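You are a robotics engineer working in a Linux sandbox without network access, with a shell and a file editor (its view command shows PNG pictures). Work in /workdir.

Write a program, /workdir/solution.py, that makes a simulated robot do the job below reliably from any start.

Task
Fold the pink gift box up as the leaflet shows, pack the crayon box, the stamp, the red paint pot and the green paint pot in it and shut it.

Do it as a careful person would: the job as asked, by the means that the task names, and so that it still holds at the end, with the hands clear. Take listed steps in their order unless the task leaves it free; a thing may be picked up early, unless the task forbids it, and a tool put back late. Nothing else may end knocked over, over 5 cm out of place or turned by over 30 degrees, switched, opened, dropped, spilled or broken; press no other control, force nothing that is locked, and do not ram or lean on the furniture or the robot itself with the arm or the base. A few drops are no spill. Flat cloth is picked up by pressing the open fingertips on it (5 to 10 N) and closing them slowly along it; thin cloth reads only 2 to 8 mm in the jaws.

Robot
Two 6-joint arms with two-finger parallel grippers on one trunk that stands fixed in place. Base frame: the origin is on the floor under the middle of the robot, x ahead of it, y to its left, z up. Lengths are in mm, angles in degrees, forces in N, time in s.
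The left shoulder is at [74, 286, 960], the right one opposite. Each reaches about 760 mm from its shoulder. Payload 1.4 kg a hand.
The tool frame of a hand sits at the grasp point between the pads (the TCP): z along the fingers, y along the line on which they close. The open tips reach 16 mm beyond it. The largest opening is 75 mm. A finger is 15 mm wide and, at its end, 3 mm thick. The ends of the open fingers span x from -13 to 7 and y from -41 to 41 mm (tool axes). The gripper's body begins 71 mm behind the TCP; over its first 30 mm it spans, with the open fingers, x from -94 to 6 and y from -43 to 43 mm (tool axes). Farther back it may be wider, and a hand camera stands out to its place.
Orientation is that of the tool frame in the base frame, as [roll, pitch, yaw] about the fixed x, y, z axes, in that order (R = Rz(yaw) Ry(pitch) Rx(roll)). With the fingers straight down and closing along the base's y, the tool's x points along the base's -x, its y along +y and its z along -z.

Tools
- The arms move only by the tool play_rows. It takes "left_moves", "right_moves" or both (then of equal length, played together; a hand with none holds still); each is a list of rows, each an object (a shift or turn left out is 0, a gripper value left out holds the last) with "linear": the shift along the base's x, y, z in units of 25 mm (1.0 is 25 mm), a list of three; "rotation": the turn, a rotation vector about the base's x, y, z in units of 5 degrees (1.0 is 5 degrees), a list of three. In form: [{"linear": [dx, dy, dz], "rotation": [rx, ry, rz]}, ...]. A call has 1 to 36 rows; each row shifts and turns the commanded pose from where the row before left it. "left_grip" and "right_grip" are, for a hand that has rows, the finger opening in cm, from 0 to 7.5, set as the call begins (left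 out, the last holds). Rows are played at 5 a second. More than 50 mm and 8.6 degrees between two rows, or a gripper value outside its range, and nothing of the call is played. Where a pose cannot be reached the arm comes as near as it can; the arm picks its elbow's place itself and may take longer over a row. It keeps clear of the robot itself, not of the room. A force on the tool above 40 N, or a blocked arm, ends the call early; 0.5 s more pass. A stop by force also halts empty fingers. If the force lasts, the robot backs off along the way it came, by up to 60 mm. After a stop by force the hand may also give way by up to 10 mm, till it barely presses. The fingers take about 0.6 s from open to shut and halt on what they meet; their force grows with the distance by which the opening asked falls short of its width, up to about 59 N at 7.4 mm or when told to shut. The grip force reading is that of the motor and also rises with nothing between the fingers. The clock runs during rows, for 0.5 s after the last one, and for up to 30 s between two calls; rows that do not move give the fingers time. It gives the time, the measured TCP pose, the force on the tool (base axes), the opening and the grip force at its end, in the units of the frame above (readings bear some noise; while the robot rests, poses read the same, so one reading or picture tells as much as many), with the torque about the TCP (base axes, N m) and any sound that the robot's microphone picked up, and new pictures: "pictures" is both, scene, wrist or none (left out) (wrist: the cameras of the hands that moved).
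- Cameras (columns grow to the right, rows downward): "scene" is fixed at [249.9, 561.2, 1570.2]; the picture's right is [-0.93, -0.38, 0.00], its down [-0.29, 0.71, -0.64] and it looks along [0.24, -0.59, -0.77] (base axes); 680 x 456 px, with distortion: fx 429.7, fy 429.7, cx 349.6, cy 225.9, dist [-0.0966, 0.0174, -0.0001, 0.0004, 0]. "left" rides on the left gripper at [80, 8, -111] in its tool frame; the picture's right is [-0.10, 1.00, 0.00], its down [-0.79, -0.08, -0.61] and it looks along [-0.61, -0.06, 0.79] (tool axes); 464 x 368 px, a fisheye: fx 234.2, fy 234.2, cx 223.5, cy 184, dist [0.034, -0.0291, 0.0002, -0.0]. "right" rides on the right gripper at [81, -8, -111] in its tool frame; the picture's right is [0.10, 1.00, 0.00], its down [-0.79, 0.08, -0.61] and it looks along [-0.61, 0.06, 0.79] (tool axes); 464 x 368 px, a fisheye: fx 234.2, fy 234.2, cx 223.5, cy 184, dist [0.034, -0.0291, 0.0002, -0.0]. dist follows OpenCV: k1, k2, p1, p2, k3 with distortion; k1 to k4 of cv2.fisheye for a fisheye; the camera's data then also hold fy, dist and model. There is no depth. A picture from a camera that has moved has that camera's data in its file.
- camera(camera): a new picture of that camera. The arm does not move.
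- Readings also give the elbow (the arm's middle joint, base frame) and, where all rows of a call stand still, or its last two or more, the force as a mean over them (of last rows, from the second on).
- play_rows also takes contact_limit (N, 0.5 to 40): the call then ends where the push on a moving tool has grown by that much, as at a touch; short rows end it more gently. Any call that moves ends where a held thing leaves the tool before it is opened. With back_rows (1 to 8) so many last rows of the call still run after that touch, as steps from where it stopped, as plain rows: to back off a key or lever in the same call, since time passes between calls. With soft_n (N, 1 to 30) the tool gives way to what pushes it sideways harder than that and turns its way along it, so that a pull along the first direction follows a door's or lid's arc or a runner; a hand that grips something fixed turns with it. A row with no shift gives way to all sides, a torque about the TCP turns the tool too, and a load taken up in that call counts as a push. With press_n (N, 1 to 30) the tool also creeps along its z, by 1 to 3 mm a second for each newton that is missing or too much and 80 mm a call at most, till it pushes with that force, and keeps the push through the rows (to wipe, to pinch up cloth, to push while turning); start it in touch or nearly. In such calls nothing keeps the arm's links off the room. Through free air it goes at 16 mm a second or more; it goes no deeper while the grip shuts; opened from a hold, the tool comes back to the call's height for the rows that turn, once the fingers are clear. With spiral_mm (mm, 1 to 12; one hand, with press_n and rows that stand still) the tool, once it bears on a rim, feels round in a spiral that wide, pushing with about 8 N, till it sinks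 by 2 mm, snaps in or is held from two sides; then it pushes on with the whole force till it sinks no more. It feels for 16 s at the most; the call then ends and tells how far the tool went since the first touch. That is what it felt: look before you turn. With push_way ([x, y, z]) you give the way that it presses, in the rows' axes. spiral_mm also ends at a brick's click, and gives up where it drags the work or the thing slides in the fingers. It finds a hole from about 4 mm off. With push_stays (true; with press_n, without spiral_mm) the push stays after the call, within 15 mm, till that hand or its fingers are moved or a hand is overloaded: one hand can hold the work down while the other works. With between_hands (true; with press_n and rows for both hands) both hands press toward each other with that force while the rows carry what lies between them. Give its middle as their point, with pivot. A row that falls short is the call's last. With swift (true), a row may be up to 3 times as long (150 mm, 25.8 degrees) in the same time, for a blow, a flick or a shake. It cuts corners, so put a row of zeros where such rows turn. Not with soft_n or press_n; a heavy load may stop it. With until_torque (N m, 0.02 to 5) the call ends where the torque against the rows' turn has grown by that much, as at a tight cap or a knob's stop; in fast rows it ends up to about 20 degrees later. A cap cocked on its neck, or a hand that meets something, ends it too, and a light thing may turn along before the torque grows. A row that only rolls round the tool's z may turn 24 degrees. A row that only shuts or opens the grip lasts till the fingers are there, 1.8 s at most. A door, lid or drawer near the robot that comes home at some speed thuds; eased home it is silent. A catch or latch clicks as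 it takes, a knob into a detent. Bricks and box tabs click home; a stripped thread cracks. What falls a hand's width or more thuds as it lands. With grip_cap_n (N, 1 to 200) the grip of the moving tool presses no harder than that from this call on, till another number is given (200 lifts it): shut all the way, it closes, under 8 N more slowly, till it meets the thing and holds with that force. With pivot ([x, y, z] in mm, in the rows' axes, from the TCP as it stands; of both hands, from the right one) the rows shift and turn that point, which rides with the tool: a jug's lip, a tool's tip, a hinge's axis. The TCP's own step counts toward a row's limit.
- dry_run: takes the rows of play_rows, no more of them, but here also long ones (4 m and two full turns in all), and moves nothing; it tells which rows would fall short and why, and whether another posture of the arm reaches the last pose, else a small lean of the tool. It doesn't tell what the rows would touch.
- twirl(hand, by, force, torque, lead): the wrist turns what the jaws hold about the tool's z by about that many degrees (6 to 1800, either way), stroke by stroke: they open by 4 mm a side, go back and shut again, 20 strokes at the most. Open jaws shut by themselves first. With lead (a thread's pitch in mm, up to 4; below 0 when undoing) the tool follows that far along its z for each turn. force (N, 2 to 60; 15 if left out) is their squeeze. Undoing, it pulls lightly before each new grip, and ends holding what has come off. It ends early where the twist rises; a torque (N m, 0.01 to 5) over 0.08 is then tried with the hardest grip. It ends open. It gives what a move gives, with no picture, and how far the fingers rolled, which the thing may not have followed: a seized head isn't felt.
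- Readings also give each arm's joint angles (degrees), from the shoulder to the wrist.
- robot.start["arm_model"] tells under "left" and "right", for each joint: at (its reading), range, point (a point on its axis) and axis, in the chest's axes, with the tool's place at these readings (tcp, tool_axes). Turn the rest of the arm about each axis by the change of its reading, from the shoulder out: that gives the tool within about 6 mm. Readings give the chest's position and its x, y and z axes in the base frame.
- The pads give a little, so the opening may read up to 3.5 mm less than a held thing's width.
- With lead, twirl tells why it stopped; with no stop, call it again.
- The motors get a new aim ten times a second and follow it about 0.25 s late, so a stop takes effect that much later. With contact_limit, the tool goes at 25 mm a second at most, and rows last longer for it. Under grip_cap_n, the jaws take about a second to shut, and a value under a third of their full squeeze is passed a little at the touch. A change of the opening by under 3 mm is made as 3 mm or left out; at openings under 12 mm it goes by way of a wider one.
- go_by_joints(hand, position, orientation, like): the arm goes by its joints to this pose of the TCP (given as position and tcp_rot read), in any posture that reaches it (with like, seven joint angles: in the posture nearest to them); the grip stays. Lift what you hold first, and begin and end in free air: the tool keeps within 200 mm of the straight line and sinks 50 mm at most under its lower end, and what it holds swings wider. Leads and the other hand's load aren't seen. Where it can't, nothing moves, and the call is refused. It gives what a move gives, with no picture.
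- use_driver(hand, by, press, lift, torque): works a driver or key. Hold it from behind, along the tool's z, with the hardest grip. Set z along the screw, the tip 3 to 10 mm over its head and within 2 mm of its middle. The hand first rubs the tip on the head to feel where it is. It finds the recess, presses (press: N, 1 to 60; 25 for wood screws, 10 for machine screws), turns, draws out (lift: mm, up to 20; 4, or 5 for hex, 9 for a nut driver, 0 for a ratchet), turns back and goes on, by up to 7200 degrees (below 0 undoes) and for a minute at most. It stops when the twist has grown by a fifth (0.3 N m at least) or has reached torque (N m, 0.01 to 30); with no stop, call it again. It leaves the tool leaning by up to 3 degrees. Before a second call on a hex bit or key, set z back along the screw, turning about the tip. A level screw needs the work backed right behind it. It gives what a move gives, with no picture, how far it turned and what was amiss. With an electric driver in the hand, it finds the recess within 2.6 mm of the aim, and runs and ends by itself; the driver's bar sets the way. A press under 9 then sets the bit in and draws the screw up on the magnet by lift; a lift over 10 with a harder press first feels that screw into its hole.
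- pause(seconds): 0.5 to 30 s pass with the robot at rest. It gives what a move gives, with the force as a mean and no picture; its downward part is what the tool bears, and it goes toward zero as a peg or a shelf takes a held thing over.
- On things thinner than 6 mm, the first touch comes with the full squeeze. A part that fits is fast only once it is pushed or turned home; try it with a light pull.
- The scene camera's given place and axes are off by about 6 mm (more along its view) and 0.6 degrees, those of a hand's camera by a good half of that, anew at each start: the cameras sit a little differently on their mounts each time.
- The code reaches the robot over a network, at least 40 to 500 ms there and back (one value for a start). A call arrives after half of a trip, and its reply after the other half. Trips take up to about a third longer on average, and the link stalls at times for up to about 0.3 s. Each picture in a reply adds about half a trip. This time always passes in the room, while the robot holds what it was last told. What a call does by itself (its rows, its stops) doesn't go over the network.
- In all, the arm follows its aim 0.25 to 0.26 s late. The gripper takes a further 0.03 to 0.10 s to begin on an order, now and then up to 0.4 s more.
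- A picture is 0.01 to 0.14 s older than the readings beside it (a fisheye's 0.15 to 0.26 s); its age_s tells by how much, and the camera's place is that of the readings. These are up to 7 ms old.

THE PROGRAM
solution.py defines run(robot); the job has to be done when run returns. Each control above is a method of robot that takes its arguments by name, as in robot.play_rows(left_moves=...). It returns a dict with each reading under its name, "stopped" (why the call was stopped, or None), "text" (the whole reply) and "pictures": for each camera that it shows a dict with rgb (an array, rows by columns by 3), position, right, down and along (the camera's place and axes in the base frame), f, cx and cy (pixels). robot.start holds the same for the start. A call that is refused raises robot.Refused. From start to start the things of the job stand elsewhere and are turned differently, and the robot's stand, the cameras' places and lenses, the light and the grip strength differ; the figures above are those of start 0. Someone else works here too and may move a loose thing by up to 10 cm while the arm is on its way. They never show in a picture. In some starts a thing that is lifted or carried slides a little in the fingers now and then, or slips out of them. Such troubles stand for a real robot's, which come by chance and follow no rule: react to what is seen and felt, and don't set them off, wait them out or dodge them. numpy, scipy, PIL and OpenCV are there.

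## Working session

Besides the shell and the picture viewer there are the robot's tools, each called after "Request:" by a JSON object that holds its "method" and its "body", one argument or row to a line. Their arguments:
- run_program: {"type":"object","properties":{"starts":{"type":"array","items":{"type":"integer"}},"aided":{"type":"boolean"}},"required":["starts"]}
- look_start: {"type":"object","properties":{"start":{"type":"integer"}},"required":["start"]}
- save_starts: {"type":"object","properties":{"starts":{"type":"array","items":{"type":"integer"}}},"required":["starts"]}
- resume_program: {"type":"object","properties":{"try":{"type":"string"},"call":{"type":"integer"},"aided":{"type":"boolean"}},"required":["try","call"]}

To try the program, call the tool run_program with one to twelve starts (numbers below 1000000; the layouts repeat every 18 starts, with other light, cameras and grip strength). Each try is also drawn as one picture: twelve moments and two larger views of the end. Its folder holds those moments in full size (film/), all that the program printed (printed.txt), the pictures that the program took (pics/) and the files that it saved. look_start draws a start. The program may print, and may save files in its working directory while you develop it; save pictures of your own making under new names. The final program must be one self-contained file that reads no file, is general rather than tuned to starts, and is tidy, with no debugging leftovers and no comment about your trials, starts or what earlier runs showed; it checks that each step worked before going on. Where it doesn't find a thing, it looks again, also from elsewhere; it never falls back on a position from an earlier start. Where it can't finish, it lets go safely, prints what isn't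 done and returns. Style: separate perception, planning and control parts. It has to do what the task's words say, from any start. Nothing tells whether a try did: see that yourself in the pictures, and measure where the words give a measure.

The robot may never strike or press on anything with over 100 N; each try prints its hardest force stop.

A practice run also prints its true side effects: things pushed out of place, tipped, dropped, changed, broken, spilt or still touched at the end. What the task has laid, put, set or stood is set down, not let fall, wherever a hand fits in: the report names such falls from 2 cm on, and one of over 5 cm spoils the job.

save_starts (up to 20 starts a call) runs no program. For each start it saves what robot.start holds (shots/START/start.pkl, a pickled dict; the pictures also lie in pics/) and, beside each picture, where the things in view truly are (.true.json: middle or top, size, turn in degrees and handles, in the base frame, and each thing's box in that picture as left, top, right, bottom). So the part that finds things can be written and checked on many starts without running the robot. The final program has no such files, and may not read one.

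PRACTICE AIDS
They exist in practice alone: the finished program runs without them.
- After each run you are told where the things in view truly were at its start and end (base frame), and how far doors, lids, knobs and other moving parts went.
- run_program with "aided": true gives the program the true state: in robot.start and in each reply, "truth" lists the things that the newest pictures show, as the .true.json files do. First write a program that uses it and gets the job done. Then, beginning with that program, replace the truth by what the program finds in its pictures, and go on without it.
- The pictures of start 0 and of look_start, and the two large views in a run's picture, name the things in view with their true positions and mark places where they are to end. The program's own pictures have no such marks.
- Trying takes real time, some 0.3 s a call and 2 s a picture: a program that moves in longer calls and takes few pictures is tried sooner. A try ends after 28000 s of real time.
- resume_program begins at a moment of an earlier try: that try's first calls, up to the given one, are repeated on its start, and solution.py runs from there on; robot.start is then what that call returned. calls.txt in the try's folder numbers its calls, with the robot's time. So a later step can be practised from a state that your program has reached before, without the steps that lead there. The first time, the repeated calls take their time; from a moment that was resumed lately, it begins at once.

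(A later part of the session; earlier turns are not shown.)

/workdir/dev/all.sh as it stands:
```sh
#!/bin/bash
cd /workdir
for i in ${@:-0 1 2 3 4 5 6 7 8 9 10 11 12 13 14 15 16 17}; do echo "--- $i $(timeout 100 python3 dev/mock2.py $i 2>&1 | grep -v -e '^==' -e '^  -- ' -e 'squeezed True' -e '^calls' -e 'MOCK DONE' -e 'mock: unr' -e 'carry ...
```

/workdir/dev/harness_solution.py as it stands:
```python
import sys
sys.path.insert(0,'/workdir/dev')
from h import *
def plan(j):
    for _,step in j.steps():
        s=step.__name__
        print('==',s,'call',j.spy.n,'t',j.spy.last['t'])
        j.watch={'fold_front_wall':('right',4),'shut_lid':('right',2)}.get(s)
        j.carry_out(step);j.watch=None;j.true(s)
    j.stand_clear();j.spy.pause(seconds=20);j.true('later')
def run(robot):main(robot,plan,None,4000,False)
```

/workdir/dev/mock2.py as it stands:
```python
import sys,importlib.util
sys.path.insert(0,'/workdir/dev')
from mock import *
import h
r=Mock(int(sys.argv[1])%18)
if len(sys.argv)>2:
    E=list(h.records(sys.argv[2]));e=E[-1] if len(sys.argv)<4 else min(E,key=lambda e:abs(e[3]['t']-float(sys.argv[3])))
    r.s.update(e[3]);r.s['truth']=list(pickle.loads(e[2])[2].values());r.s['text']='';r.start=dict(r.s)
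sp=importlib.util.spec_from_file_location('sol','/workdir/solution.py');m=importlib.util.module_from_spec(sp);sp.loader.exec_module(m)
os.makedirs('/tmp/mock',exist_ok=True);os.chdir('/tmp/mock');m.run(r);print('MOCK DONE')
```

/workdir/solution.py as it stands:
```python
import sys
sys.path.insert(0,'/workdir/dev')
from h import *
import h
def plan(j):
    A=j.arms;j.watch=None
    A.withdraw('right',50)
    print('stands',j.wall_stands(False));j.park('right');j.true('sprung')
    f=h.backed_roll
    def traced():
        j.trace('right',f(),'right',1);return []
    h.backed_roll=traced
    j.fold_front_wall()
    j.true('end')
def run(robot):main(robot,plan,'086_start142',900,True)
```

```bash
cd /workdir && cp dev/harness_solution.py solution.py && time dev/all.sh 0 5 9 13 16; diff -r src dev/src_085
```

```text
--- 0   carry yellow tool z [  6.  -0. -57.] margin 23 cmd 23
--- 5   carry yellow tool z [  5.9   1.1 -57. ] margin 16 cmd 16
--- 9    MARGIN left 1.3 [-50.2   0.    2.6] [ 26.7  72.2  44.7  86.7  81.7 -71.7]
  carry yellow tool z [  0.    0.  -57.3] margin 38 cmd 38
--- 13   carry yellow tool z [  8.8   1.7 -56.6] margin 15 cmd 15
--- 16   carry yellow tool z [  0.    0.  -57.3] margin 16 cmd 16
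diff -r src/2_plan.py dev/src_085/2_plan.py
282,299d281
< def backed_roll():
<     """For a strip that is bent far: the outer finger raises the wall and backs it, the inner one folds it down.
< 
<     The jaws are nearly shut at first, so that the outer crease is overfolded before the inner one gives.
<     """
<     def backing(y, z, lean, gap, inward=0, down=0):
<         tool = attitude((1, 0), (0, 1), lean)
<         return Station(vec(0, y, z), tool, pad(tool, vec(0, 1), gap) - [3, 0, 0], vec(0, -inward, -down))
< 
<     raising = ((100, 21, 2), (88, 25, 4), (78, 27, 5))
<     return [Stroke([backing(135, 70, 44, 75), backing(122, 20, 44, 75)], 75, 35),
<             Stroke([backing(y, z, 44, 75, push) for y, z, push in raising], pace=12),
<             Stroke([backing(78, 27, 44, 30, 4)], 30, 10, 50),
<             Stroke([backing(78, 27, 44, 22, 3, down) for down in (5, 10, 14)], 22, 12, 50, 2),
<             Stroke([backing(78, 27, 20, 24, 3, 13), backing(78, 24, 0, 24, 2, 10)], 24, 10, 50),
<             Stroke([backing(78, 16, 0, 24, 1, 6)], pace=10, cap=50)]
< 
< 
diff -r src/3_act.py dev/src_085/3_act.py
8,9d7
< FELL_SHORT = re.compile(r'out of reach.*?row (\d+)(?:.*?short by ([\d.]+) mm and ([\d.]+))?')
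< NEARLY_THERE = 'a little short of the pose'
16,21d13
< def short_of(goal, reached, distance, angle):
<     """The pose that falls short of a goal by this much, on the side of the pose that was reached."""
<     return (goal[0] + distance * unit(reached[0] - goal[0]),
<             turn(angle * unit(turn_of(reached[1] @ goal[1].T))) @ goal[1])
< 
< 
115c107
<         short = FELL_SHORT.search(self.readings['text'])
---
>         short = re.search(r'out of reach.*?row (\d+)', self.readings['text'])
117,118c109,110
<             row, distance, angle = map(float, short.groups(default=5))
<             self.command[hand] = short_of(starts[int(row)], self.read_pose(hand), distance, angle)
---
>             pressing = np.linalg.norm(self.readings[hand + '_ft_force']) > 10
>             self.command[hand] = starts[int(short[1]) - 1] if pressing else self.read_pose(hand)
120c112
<             return NEARLY_THERE if distance < 2 and angle < 10 else 'out of reach'
---
>             return 'out of reach'
146,147c138
<                 harmless = stopped == NEARLY_THERE or 'left the tool' in stopped and not carrying
<                 if not (harmless and tries_left):
---
>                 if carrying or 'left the tool' not in stopped or not tries_left:
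diff -r src/4_job.py dev/src_085/4_job.py
212,218c212,214
<         bend = angles['top'] + angles['inner']
<         if bend > 75:
<             self.arms.play('right', backed_roll())
<         else:
<             strokes, bend = (wall_raise(angles), 4) if bend < 30 else bent_wall_raise(angles)
<             self.arms.play('right', strokes)
<             self.arms.follow('right', wall_roll(bend))
---
>         strokes, bend = (wall_raise(angles), 4) if angles['top'] + angles['inner'] < 30 else bent_wall_raise(angles)
>         self.arms.play('right', strokes)
>         self.arms.follow('right', wall_roll(bend))
real	0m29.280s
user	0m28.230s
sys	0m1.482s
```

```bash
cd /workdir && cat src/0_head.py src/1_see.py
```

```text
"""Folds the pink gift box, packs the four goods into it and shuts it.

Lengths are in mm, angles in degrees, forces in N. A pose is (position, rotation matrix).
The box frame has its origin on the table under the middle of the box's floor, Y toward the
roll-over front wall and Z up. A panel's angle is 0 when flat and 90 when in its final place.
"""
import re
from collections import namedtuple
from contextlib import suppress

import cv2
import numpy as np
from scipy.optimize import least_squares

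TABLE = 740.0
CARD = 2.6
UP = np.array([0.0, 0.0, 1.0])
HANDS = ('left', 'right')


class Trouble(Exception):
    """A step of the job could not be done."""


# ======================================================================================
# Geometry: rotations, the arms, the blank and the goods
# ======================================================================================

def vec(*values):
    return np.array(values, float)


def unit(v):
    return v / (np.linalg.norm(v, axis=-1, keepdims=True) + 1e-12)


def cos_sin(angle):
    return vec(np.cos(np.radians(angle)), np.sin(np.radians(angle)))


def wrap(angle, period=360):
    return (angle + period / 2) % period - period / 2


def turn(rotation_vector):
    return cv2.Rodrigues(np.radians(np.array(rotation_vector, float)))[0]


def turn_of(rotation):
    """The rotation vector of a rotation matrix."""
    skew = (rotation - rotation.T)[[2, 0, 1], [1, 2, 0]] / 2
    sine, cosine = np.linalg.norm(skew), (np.trace(rotation) - 1) / 2
    if cosine < -0.99:
        return np.degrees(cv2.Rodrigues(rotation)[0].ravel())
    return unit(skew) * np.degrees(np.arctan2(sine, cosine))


def rot_x(angle):
    return turn([angle, 0, 0])


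def rot_y(angle):
    return turn([0, angle, 0])


def rot_z(angle):
    return turn([0, 0, angle])


JOINT_LOW = vec(-148, -88, 2, -88, 2, -118)
JOINT_HIGH = vec(173, 118, 175, 88, 178, 118)
JOINT_STIFFNESS = vec(80, 80, 80, 10, 10, 10)       # N m / rad
WRIST_TO_TCP = vec(44, 0, 166.3)


def mirror(hand):
    return 1 if hand == 'left' else -1


def other_hand(hand):
    return 'right' if hand == 'left' else 'left'


def shoulder(hand):
    return vec(60, 300 * mirror(hand), 960)


def arm_chain(q, hand):
    """A point on each joint's axis, the axes, and the tool's pose."""
    side = mirror(hand)
    frame = rot_z(-side * q[0])
    points = [shoulder(hand), shoulder(hand) + frame @ vec(20, 0, 0)]
    axes = [-side * UP] + [frame[:, 1]] * 3
    for angle, link in zip(q[1:4], (vec(0, 0, 264), vec(-60, 0, 245), vec(0, 0, 74))):
        frame = frame @ rot_y(angle)
        points.append(points[-1] + frame @ link)
    axes.append(-side * frame[:, 0])
    frame = frame @ rot_x(-side * (q[4] - 90)) @ rot_z(-side * q[5])
    axes.append(-side * frame[:, 2])
    points.append(points[-1])
    return np.array(points), np.array(axes), (points[-1] + frame @ WRIST_TO_TCP, frame)


def forward(q, hand):
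    return arm_chain(q, hand)[2]


def inverse(pose, hand):
    """Joint angles, elbow up. A pose beyond reach gives those of the stretched arm."""
    side = mirror(hand)
    wrist = pose[0] - pose[1] @ WRIST_TO_TCP - shoulder(hand)
    heading = np.degrees(np.arctan2(wrist[1], wrist[0]))
    frame, wrist = rot_z(-heading) @ pose[1], rot_z(-heading) @ wrist
    swing = -np.degrees(np.arcsin(np.clip(frame[1, 2], -1, 1)))
    pitch = np.degrees(np.arctan2(frame[0, 2], frame[2, 2])) % 360
    rest = (rot_y(pitch) @ rot_x(swing)).T @ frame
    roll = np.degrees(np.arctan2(rest[1, 0], rest[0, 0]))
    x, _, z = wrist - rot_y(pitch) @ vec(0, 0, 74) - vec(20, 0, 0)
    upper, lower = 264, np.hypot(245, 60)
    bend = np.arccos(np.clip((x * x + z * z - upper ** 2 - lower ** 2) / (2 * upper * lower), -1, 1))
    lift = np.degrees(np.arctan2(x, z) - np.arctan2(lower * np.sin(bend), upper + lower * np.cos(bend)))
    elbow = np.degrees(bend) + 13.76
    return vec(-side * heading, lift, elbow, pitch - lift - elbow, 90 - side * swing, -side * roll)


# Balls (x, y, z, radius) that enclose the hand, and the corners of the trunk's platform.
HAND_BALLS = np.array([[80, 0, -111, 22], [-75, 25, -86, 22], [-75, -25, -86, 22], [-10, 40, -75, 22],
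                       [-10, -40, -75, 22], [-44, 0, -130, 35], [-44, 0, -170, 45], [0, 0, 0, 12]])
PLATFORM = vec(-65, -430, 780), vec(160, 430, 852)


def joint_margin(pose, hand):
    """Degrees left to the nearest joint limit or a stretched elbow, or mm left to the trunk."""
    q, balls = inverse(pose, hand), pose[0] + HAND_BALLS[:, :3] @ pose[1].T
    clearance = np.linalg.norm(balls - np.clip(balls, *PLATFORM), axis=1) - HAND_BALLS[:, 3]
    return min((q - JOINT_LOW).min(), (JOINT_HIGH - q).min(), q[2] - 24, clearance.min())


def lever_arms(q, hand, point):
    """How the point moves (m) for each radian of each joint."""
    points, axes, _ = arm_chain(q, hand)
    return np.cross(axes, point - points) / 1000


def gravity_torques(q, hand):
    points, axes, (_, frame) = arm_chain(q, hand)
    centres = [(points[1] + points[2]) / 2, (points[2] + points[3]) / 2, (points[3] + points[4]) / 2,
               points[4] + frame @ vec(0, 0, 15), points[4] + frame @ vec(12, 0, 75)]
    torques = np.zeros(6)
    for link, (mass, centre) in enumerate(zip((1.5, 1.0, 0.45, 0.4, 0.7), centres), 2):
        torques[:link] -= 9.81e-3 * mass * np.cross(axes, centre - points)[:link, 2]
    return torques


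# Hinges: parent, a point on the crease and the direction away from the parent, all in the flat blank.
# Names ending in - and + lie toward -X and +X.
HINGES = {
    'front': (None, (0, 76.5), (0, 1)),
    'top': ('front', (0, 121.3), (0, 1)),
    'inner': ('top', (0, 128.4), (0, 1)),
    'back': (None, (0, -76.6), (0, -1)),
    'lid': ('back', (0, -121.6), (0, -1)),
    'flap': ('lid', (0, -264.7), (0, -1)),
    'side-': (None, (-86.5, 0), (-1, 0)),
    'side+': (None, (86.5, 0), (1, 0)),
    'front ear-': ('side-', (-109, 73.3), (0, 1)),
    'front ear+': ('side+', (109, 73.3), (0, 1)),
    'back ear-': ('side-', (-109, -73.3), (0, -1)),
    'back ear+': ('side+', (109, -73.3), (0, -1)),
    'wing-': ('lid', (-82, -205), (-1, 0)),
    'wing+': ('lid', (82, -205), (1, 0)),
}
PANELS = list(HINGES)


def blank_pieces():
    """Convex pieces of the blank: panel, corners, and for each edge c (cut), f (fold) or - (unused)."""
    def across(wide, y0, narrow, y1):
        return [(wide, y0), (narrow, y1), (-narrow, y1), (-wide, y0)]

    pieces = [(None, across(86.5, -76.6, 86.5, 76.5), 'ffff'),
              ('front', across(88, 76.5, 88, 121.3), 'cfc-'),
              ('top', across(86, 121.3, 84, 128.4), '----'),
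              ('inner', across(83.7, 128.4, 81.5, 170.2), 'cccf'),
              ('back', across(87, -76.6, 87, -121.6), 'cfc-'),
              ('lid', across(82, -121.6, 82, -264.7), 'fff-'),
              ('flap', across(77, -264.7, 65, -300.5), 'ccc-')]
    halves = [('inner', [(30, 170.2), (32, 173.2), (63, 173.2), (65, 170.2)], '-c--'),
              ('side', [(86.5, -73.3), (131.8, -73.3), (131.8, 73.3), (86.5, 73.3)], 'fcf-'),
              ('front ear', [(89.5, 73.3), (129.5, 73.3), (129.5, 112), (119.5, 130.4), (89.5, 130.4)], '-cccc'),
              ('back ear', [(89.5, -73.3), (129.5, -73.3), (129.5, -106.5), (119.5, -125.3), (89.5, -125.3)],
               '-cccc'),
              ('wing', [(82, -128), (95, -132.5), (104, -141.5), (118.8, -167), (118.8, -243), (82, -256)],
               'ccccc-')]
    for name, corners, kinds in halves:
        for sign, mark in ((-1, '-'), (1, '+')):
            pieces.append((name if name in HINGES else name + mark, [(sign * x, y) for x, y in corners], kinds))
    return pieces


def panel_frames(angles):
    """For the floor and then each panel, the rotation and shift from the flat blank into the box frame."""
    frames = {None: (np.eye(3), UP * CARD / 2)}
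    for (name, (parent, point, out)), angle in zip(HINGES.items(), angles):
        point, fold = vec(*point, 0), turn(angle * vec(out[1], -out[0], 0))
        rotation, shift = frames[parent]
        frames[name] = (rotation @ fold, shift + rotation @ (point - fold @ point))
    return np.array([f[0] for f in frames.values()]), np.array([f[1] for f in frames.values()])


def panel_point(name, flat, angles):
    """Where a point of the flat blank lies in the box frame, given some panels' angles by name."""
    rotations, shifts = panel_frames([angles.get(panel, 0) for panel in PANELS])
    index = PANELS.index(name) + 1
    return rotations[index] @ vec(*flat) + shifts[index]


class Blank:
    """Points along the blank's edges, and the pieces that can hide them."""

    def __init__(self):
        index = {name: i for i, name in enumerate([None] + PANELS)}
        pieces = blank_pieces()
        self.piece_frame = np.array([index[piece[0]] for piece in pieces])
        self.borders = np.zeros((len(pieces), 6, 3))
        samples = []
        for i, (name, corners, kinds) in enumerate(pieces):
            corners = np.array(corners, float)
            for k, (a, b) in enumerate(zip(corners, np.roll(corners, -1, 0))):
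                length, along = np.linalg.norm(b - a), unit(b - a)
                out = vec(along[1], -along[0])
                out *= np.sign(out @ (a - corners.mean(0)))
                self.borders[i, k] = [*out, out @ a]
                if kinds[k] != '-' and length > 10:
                    for s in np.linspace(4, length - 4, max(1, int(length / 6))):
                        samples.append([index[name], *(a + s * along), *out, kinds[k] == 'c', 0])
        samples += [[0, sign * x, 69, 0, 1, 1, 1] for sign in (-1, 1) for x in range(33, 64, 5)]
        samples = np.array(samples)
        self.frame = samples[:, 0].astype(int)
        self.point = np.pad(samples[:, 1:3], ((0, 0), (0, 1)))
        self.out = np.pad(samples[:, 3:5], ((0, 0), (0, 1)))
        self.cut, self.slot = samples[:, 5] > 0, samples[:, 6] > 0
        carried = np.zeros((len(index), len(PANELS)), bool)
        for j, name in enumerate(PANELS):
            carried[j + 1] = carried[index[HINGES[name][0]]]
            carried[j + 1, j] = True
        self.rides_on = carried[self.frame]

    def first_hit(self, rotations, shifts, eye, targets):
        """Where the ray from the eye to each target first meets the card, as a share of its length."""
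        rotations, shifts = rotations[self.piece_frame], shifts[self.piece_frame]
        start = np.einsum('pij,pi->pj', rotations, eye - shifts)
        ray = (targets - eye) @ rotations
        share = -start[:, None, 2] / (ray[..., 2] + 1e-9)
        hit = start[:, None, :2] + share[..., None] * ray[..., :2]
        outside = hit @ self.borders[..., :2].transpose(0, 2, 1) - self.borders[:, None, :, 2]
        return np.where((outside.max(-1) <= 0.3) & (share > 0), share, np.inf).min(0)


BLANK = Blank()

# What is packed, in this order: its size, the turn after which it looks the same (0 if round), the colours of its
# top's rim and middle and how well they must match, the fingertips' height on it, the hand's lean toward its camera
# and its place in the box.
Good = namedtuple('Good', 'length width height period rim middle match grip lean place')
GOODS = {'crayon box': Good(95, 52, 18, 180, 'yellow', 'yellow', 0.85, 5, 0, (0, -33)),
         'stamp': Good(40, 40, 21, 90, 'wood', 'red', 1.05, 6, 15, (0, 27)),
         'red paint pot': Good(38, 38, 31, 0, 'red', 'white', 1.05, 12, 15, (49, 27)),
         'green paint pot': Good(38, 38, 31, 0, 'green', 'white', 1.05, 12, 15, (-49, 27))}
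# A pot that has fallen over shows as a lump of its colour, and is taken lower down.
TOPPLED = {name: GOODS[name]._replace(length=41, width=41, height=17, rim=colour, middle=colour, grip=5)
           for name, colour in (('green paint pot', 'green'), ('red paint pot', 'deep red'))}
BOARD = 8.0

# A good as it is seen, with its foot and its yaw in the base frame.
Thing = namedtuple('Thing', 'good place yaw')


def in_box(place, box):
    return rot_z(-box[2])[:2, :2] @ (place[:2] - box[:2])


def on_table(place, box):
    return box[:2] + rot_z(box[2])[:2, :2] @ place


# ======================================================================================
# Perception
# ======================================================================================

FINGERTIP = vec(7, 2, 16)       # the corner of a finger that its camera sees; y is counted from the pad


def camera_mount(hand):
    side = mirror(hand)
    u, _, v = np.linalg.svd(np.array([[-0.098 * side, -0.787, -0.609], [0.995, -0.078 * side, -0.06 * side],
                                      [0, -0.612, 0.791]]))
    return vec(80, 8 * side, -111), u @ v


def sample(image, pixels, outside=np.nan):
    """The image's values at these pixels."""
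    flat = pixels.reshape(-1, 2).astype(np.float32)
    padded = np.pad(flat, ((0, -len(flat) % 512 or 512), (0, 0))).reshape(-1, 512, 2)
    values = cv2.remap(image, padded, None, cv2.INTER_LINEAR, borderMode=cv2.BORDER_CONSTANT,
                       borderValue=(outside,) * 3)
    return values.reshape(-1, *image.shape[2:])[:len(flat)].reshape(*pixels.shape[:-1], *image.shape[2:])


def disc(size):
    return cv2.getStructuringElement(cv2.MORPH_ELLIPSE, (size, size))


class View:
    """One picture, with its lens, its place and the colour measures that are read from it."""

    def __init__(self, picture):
        self.fisheye = picture['model'] == 'fisheye'
        self.k = np.array(picture['dist'], float)
        self.focal, self.centre = vec(picture['f'], picture['fy']), vec(picture['cx'], picture['cy'])
        u, _, v = np.linalg.svd(np.column_stack([picture['right'], picture['down'], picture['along']]))
        self.eye, self.axes = np.array(picture['position'], float), u @ v
        self.rgb = cv2.GaussianBlur(np.asarray(picture['rgb'], np.float32), (0, 0), 0.7)
        self.value = self.rgb.max(-1)
        magenta = self.rgb[..., 0] + self.rgb[..., 2] - 2 * self.rgb[..., 1]
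        smooth = cv2.GaussianBlur(magenta, (0, 0), 1.2)
        grey = (smooth > -0.08 * self.value - 3) & (smooth < 0.24 * self.value + 5)
        dark = (grey & (self.value < 0.42 * np.percentile(self.value, 90))).astype(np.uint8)
        robot = cv2.dilate(cv2.morphologyEx(dark, cv2.MORPH_OPEN, disc(9)), disc(17)) & dark
        self.hidden = cv2.dilate(robot, disc(5)) > 0
        self.magenta = np.where(self.hidden, np.nan, magenta).astype(np.float32)
        pink = np.clip((magenta / (self.value + 60) - 0.04) / 0.08, 0, 1)
        self.pink = cv2.GaussianBlur(np.where(self.hidden, 0, 2 * pink - 1).astype(np.float32), (0, 0), 2)

    def lens(self, points):
        """Pixels of points given in the camera's axes."""
        k = self.k
        if self.fisheye:
            radius = np.hypot(points[..., 0], points[..., 1]) + 1e-9
            angle = np.arctan2(radius, points[..., 2])
            bent = np.where(angle > 1.3, 9, angle * np.polyval([*k[::-1], 1], angle * angle))
            return points[..., :2] * (bent / radius)[..., None] * self.focal + self.centre
< truncated lines 343-424 >
...e, far = (sample(view.magenta, centre + k * reach) for k in (-1, 0, 1))
        rim, line = np.minimum(near, far), self.line[:, None]
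        response = np.where(line, (near + far) / 2 - middle, near - far)
        clear = np.where(line, (rim > 15) & (rim - middle > 0.2 * (rim + 20)),
                         (near > 12) & (near - far > 0.45 * (abs(near) + abs(far) + 20)))
        away = abs(offsets) / span[:, None]
        merit = np.where(clear & (away <= 1), response * (1 - 0.4 * away ** 2), 0)
        best = merit.argmax(1)
        peak = np.where(clear & (abs(offsets - offsets[best][:, None]) < 2.1), response, 0)
        weight = np.maximum(peak - 0.7 * peak.max(1, keepdims=True), 0)
        return (weight @ offsets / (weight.sum(1) + 1e-9), merit.max(1) > 0,
                np.isfinite(response[:, len(offsets) // 2]))

    def coverage(self, view):
        """The length (pixels) of the picture's edges that this outline accounts for, less what it shows in vain."""
        error, found, in_sight = self.measure(view, 3.0)
        ends = (self.pixel + self.normal * error[:, None])[:, None] + self.tangent[:, None] * [[-3], [3]]
        canvas = np.zeros(view.value.shape, np.float32)
        close, exact = found & (abs(error) < 2), found & (abs(error) < 1)
        for chosen, worth in ((~found, -0.4), (found, 0.6), (close, 0.85), (exact, 1)):
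            cv2.polylines(canvas, ends[chosen & in_sight].round().astype(np.int32), False, worth, 4)
        return canvas.sum() / 5

    def slopes(self, view):
        """How each point's pixel moves with the camera's pose, and with the box's pose and its angles."""
        def about(origin):
            return np.radians(np.cross(self.point - origin, self.across))

        columns = [self.across[:, 0], self.across[:, 1], about(self.origin)[:, 2]]
        for j, (_, point, out) in enumerate(HINGES.values()):
            rotation = self.rotations[j + 1]
            swing = about(rotation @ vec(*point, 0) + self.shifts[j + 1]) @ rotation @ vec(out[1], -out[0], 0)
            columns.append(swing * self.rides_on[:, j])
        scale = self.scale[:, None]
        return -np.hstack([self.across, about(view.eye)]) * scale, np.column_stack(columns) * scale


def search_box(view, box, angles, reach, swing, fine=False):
    """The box's place within reach and swing that best parts pink from not pink, and how well it does."""
    outline = Outline(view, box, angles, slice(None, None, 2))
    point, across = outline.point[~outline.line] - outline.origin, outline.across[~outline.line]
    step = 4 if fine else 10
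    grid = np.arange(-np.ceil(reach / step), np.ceil(reach / step) + 1) * step
    shifts = np.stack(np.meshgrid(grid, grid, [0]), -1).reshape(-1, 1, 3)
    best = (-np.inf, box)
    for yaw in np.arange(-np.ceil(swing * 3 / step), np.ceil(swing * 3 / step) + 1) * step / 3:
        inside, outside = (
            sample(view.pink, view.project((point + k * step * across) @ rot_z(yaw).T + outline.origin + shifts), 0)
            for k in (-1, 1))
        score = (np.minimum(inside, -outside) + 0.5 * (inside - outside)).sum(1) / (2 * len(point))
        score -= 0.02 * ((shifts[:, 0] ** 2).sum(1) / reach ** 2 + (yaw / swing) ** 2)
        if score.max() > best[0]:
            best = (score.max(), box + [*shifts[score.argmax(), 0, :2], yaw])
    return best if fine else search_box(view, best[1], angles, 10, 3, True)


class Estimate:
    """A Kalman filter over both arms' errors, the box's place (x, y, yaw) and its panels' angles."""

    ARM = {'left': slice(0, 30), 'right': slice(30, 60)}
    BOX, ANGLES, SHAPE, SLOP = slice(60, 63), slice(63, 77), slice(60, 77), slice(77, 83)

    def __init__(self):
        self.mean = np.zeros(83)
        self.cov = np.diag(np.r_[np.ones(60), 400, 400, 16, np.full(14, 0.1), np.ones(6)])
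        self.tip_errors = {hand: [] for hand in HANDS}
        self.unsure = {}

    @property
    def box(self):
        return self.mean[self.BOX].copy()

    def angle(self, name):
        return self.mean[self.ANGLES][PANELS.index(name)]

    def tool_pose(self, q, hand):
        position, rotation = erring_pose(self.mean[self.ARM[hand]], q, hand, gravity_torques(q, hand))
        return position + rotation @ np.median(self.tip_errors[hand] or [np.zeros(3)], 0), rotation

    def _reset(self, index, value, spread):
        self.mean[index], self.cov[index, :], self.cov[:, index] = value, 0, 0
        self.cov[index, index] = spread ** 2

    def box_moved(self, spread, to=None):
        """The box may have shifted by about this much, from where it was or from where it was taken to."""
        if to is not None:
            self.mean[self.BOX] = to
        self.cov[self.BOX, self.BOX] += np.diag([spread, spread, spread / 3]) ** 2

    def panel_moved(self, name, guess, low=None, high=None, spread=4):
        """The panel should now stand at about guess; with low and high, the next views search that range."""
        self._reset(63 + PANELS.index(name), guess, spread)
        if low is not None:
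            self.unsure[name,] = np.arange(low, high + 1, 2.0)[:, None]

    def panels_moved(self, names, choices):
        """These panels stand at one of these sets of angles, most likely the first. The next views choose."""
        for name, guess in zip(names, choices[0]):
            self.panel_moved(name, guess)
        self.unsure[names] = np.array(choices, float)

    def _place_camera(self, view, state, q, hand, torques):
        """Puts the view where this state has it, and tells how its pose changes with the arm's errors."""
        place, axes = camera_mount(hand)

        def camera(errors):
            position, rotation = erring_pose(errors, q, hand, torques)
            return position + rotation @ place, rotation @ axes

        errors = state[self.ARM[hand]]
        eye, frame = camera(errors)
        view.eye, view.axes = eye + state[self.SLOP][:3], turn(state[self.SLOP][3:]) @ frame
        nudged = [camera(errors + 0.01 * nudge) for nudge in np.eye(30)]
        return np.array([[*(e - eye), *turn_of(f @ frame.T)] for e, f in nudged]).T / 0.01

    def locate(self, view, hand, q):
        """Puts a hand camera's view where the arm's estimated errors have it."""
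        self._place_camera(view, self.mean * (np.arange(83) < 77), q, hand, gravity_torques(q, hand))
        return view

    def _fit(self, view, state, arm, chosen, spans):
        """Moves the state until the chosen edges fit the view. Gives it with its covariance."""
        prior = np.linalg.inv(self.cov)
        for span in spans:
            camera_slopes = self._place_camera(view, state, *arm)
            outline = Outline(view, state[self.BOX], state[self.ANGLES], chosen)
            error, found, _ = outline.measure(view, span)
            by_camera, by_shape = outline.slopes(view)
            slopes = np.zeros((len(error), len(state)))
            slopes[:, self.ARM[arm[1]]], slopes[:, self.SLOP] = by_camera @ camera_slopes, by_camera
            slopes[:, self.SHAPE] = by_shape
            step = np.zeros(len(state))
            for loose in (span, span / 2.5, span / 5):
                misfit = (error - slopes @ step) / max(loose, 0.8)
                weight = found / (1 + misfit ** 2) ** 2 / (1 + outline.scale ** 2 + (span / 4) ** 2)
                information = prior + slopes.T @ (slopes * weight[:, None])
                step = np.linalg.solve(information, slopes.T @ (weight * error) - prior @ (state - self.mean))
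            state = state + step
        self._place_camera(view, state, *arm)
        return state, np.linalg.inv(information)

    @staticmethod
    def _support(view, box, angles, chosen, span):
        """How many of the chosen edge points are found, and how many are in sight."""
        error, found, in_sight = Outline(view, box, angles, chosen).measure(view, span)
        return (found * in_sight * (1 - 0.5 * (error / span) ** 2)).sum(), in_sight.sum()

    def _scan(self, view, state, names):
        """The best supported choice of angles for some panels, or None where the view doesn't show them.

        A panel can mimic the edges behind it, so a choice far from the guess must also explain more of the picture.
        """
        index = [PANELS.index(name) for name in names]
        own, shapes = BLANK.rides_on[:, index].any(1), np.tile(state[self.ANGLES], (len(self.unsure[names]), 1))
        shapes[:, index] = self.unsure[names]
        off = abs(shapes - self.mean[self.ANGLES])[:, index].max(1)
        support = np.array([self._support(view, state[self.BOX], shape, own, 3.0) for shape in shapes])
        merit = support @ [1, -0.3] - off / 30
        best = max(np.argmax(np.where(off < 15, merit, -np.inf)), np.argmax(merit),
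                   key=lambda i: Outline(view, state[self.BOX], shapes[i], own | self._steady()).coverage(view))
        return shapes[best, index] if merit[best] > 3 else None

    def _steady(self):
        return ~BLANK.rides_on[:, [PANELS.index(name) for names in self.unsure for name in names]].any(1)

    def _match(self, view, arm):
        """The state that fits the view's steady edges, and the share of them that it explains."""
        state, own = self.mean.copy(), self.ARM[arm[1]]
        camera_slopes = self._place_camera(view, state, *arm)
        doubt = np.sqrt(np.diag(camera_slopes @ self.cov[own, own] @ camera_slopes.T)[3:].sum() * 25
                        + np.diag(self.cov)[self.BOX] @ [0.5, 0.5, 4])
        spans = (10, 6, 4, 3)
        if doubt > 6:
            state[self.BOX] = search_box(view, self.box, state[self.ANGLES], min(3 * doubt, 140), min(doubt, 30))[1]
            spans = (22, 16, 12) + spans
        state, _ = self._fit(view, state, arm, self._steady(), spans)
        found, in_sight = self._support(view, state[self.BOX], state[self.ANGLES], self._steady(), 2.5)
        return state, found / max(in_sight, 30)

    def absorb(self, view, hand, q, gap):
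        """Takes in a hand camera's view. False, with the box left where it was, if the view does not show it."""
        tip_error = fingertip_error(view, hand, gap) if gap > 45 else None
        if tip_error is not None:
            self.tip_errors[hand].append(tip_error)
        for i, spread in enumerate((0.6, 0.6, 0.6, 0.12, 0.12, 0.12)):
            self._reset(77 + i, 0, spread)
        arm, cov = (q, hand, gravity_torques(q, hand)), self.cov.copy()
        state, share = self._match(view, arm)
        if share < 0.6:
            self.box_moved(35)
            elsewhere, its_share = self._match(view, arm)
            if its_share > max(0.65, share + 0.15):
                state, share = elsewhere, its_share
            else:
                self.cov = cov
        if share < 0.45:
            return False
        self._place_camera(view, state, *arm)
        for names in sorted(self.unsure, key=lambda names: PANELS.index(names[0])):
            choice = self._scan(view, state, names)
            if choice is not None:
                del self.unsure[names]
                for name, angle in zip(names, choice):
                    state[63 + PANELS.index(name)] = angle
                    self.panel_moved(name, angle)
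        self.mean, self.cov = self._fit(view, state, arm, self._steady(), (4, 3, 3))
        drift = np.r_[np.zeros(63), np.full(14, 0.1), np.zeros(6)]
        drift[self.ARM[hand]][:6] = (0.04 / ARM_SPREAD[0]) ** 2
        self.cov += np.diag(drift)
        return True


def plan_view(view, image, xs, ys, height, outside=0):
    """The image as it lies on a level plane this far above the table, with rows along x and columns along y."""
    x, y = np.meshgrid(xs, ys, indexing='ij')
    return sample(image, view.project(np.stack([x, y, np.full(x.shape, TABLE + height)], -1)), outside)


def table_edge(scene):
    """The x of the table's near edge: where the top's colour begins."""
    xs, ys = np.arange(150, 560, 3.0), np.arange(-100, 600, 5.0)
    colours = np.log(plan_view(scene, scene.rgb, xs, ys, 0) + 8)
    top = np.median(colours[(plan_view(scene, scene.magenta, xs, ys, 0) < -8) & (xs[:, None] > 340)], 0)
    shade = (colours - top).mean(-1)
    alike = (np.linalg.norm(colours - top - shade[..., None], axis=-1) < 0.06) & (abs(shade) < 0.5)
    share = cv2.morphologyEx(alike.astype(np.uint8), cv2.MORPH_OPEN, disc(5)).mean(1)
    return xs[np.argmax(share > 0.05)]


# Hue and how far it may be off, least and most saturation, and brightness as a share of the picture's.
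COLOURS = {'red': (0, 16, 0.5, 1, 0.4), 'deep red': (2, 12, 0.57, 1, 0.5), 'green': (130, 42, 0.36, 1, 0.2),
           'yellow': (51, 14, 0.42, 1, 0.6), 'wood': (28, 19, 0.17, 0.64, 0.6), 'white': (0, 180, 0, 0.3, 0.6)}
GLOSSY = 'yellow'       # a lamp's glare may bleach a part of it


def coloured(view, name):
    """For each pixel, how surely it shows this colour on a face that is turned up to the light."""
    hue, saturation, value = cv2.split(cv2.cvtColor(view.rgb, cv2.COLOR_RGB2HSV))
    middle, off, least, most, bright = COLOURS[name]
    lit = bright * np.percentile(value, 90)
    shows = (abs(wrap(hue - middle)) <= off) & (saturation >= least) & (saturation <= most)
    if name == GLOSSY:
        glare = value > 0.93 * value.max()
        patches = cv2.connectedComponents(glare.astype(np.uint8))[1]
        shows |= np.isin(patches, patches[shows & glare])
    return shows * np.minimum(value / lit, 1).astype(np.float32) ** 2


def find_good(view, good, near, reach):
    """The thing, if it shows within reach of a place and at its level."""
    step = 1.5 if reach < 100 else 2.5
    half = int((good.length / 2 + 20) / step)
    grid = np.arange(-half - int(reach / step), half + int(reach / step) + 1) * step
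    rim, middle = (plan_view(view, coloured(view, name), near[0] + grid, near[1] + grid, near[2] + good.height)
                   for name in (good.rim, good.middle))
    x, y = np.mgrid[-half:half + 1, -half:half + 1] * step

    def share(image, zone):
        return cv2.matchTemplate(image, (zone / zone.sum()).astype(np.float32), cv2.TM_CCORR)

    best = (good.match, None)
    for yaw in range(0, good.period or 1, 3 if reach < 100 else 10):
        along, across = (abs(x * axis[0] + y * axis[1]) for axis in (cos_sin(yaw), cos_sin(yaw + 90)))
        depth = np.minimum(good.length / 2 - along, good.width / 2 - across)
        band, core = 6, 13
        if not good.period:
            depth, band, core = good.width / 2 - np.hypot(x, y), 4, 4.5
        on_rim, in_middle = share(rim, (depth >= 0) & (depth < band)), share(middle, depth >= core)
        beyond = share(rim, (depth < 0) & (depth > -6))
        score = (on_rim + in_middle - 0.6 * beyond) * (np.minimum(on_rim, in_middle) > 0.3)
        if score.max() > best[0]:
            i, j = np.unravel_index(score.argmax(), score.shape)
            best = (score.max(), Thing(good, near + [grid[i + half], grid[j + half], 0], yaw))
    return best[1]
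```

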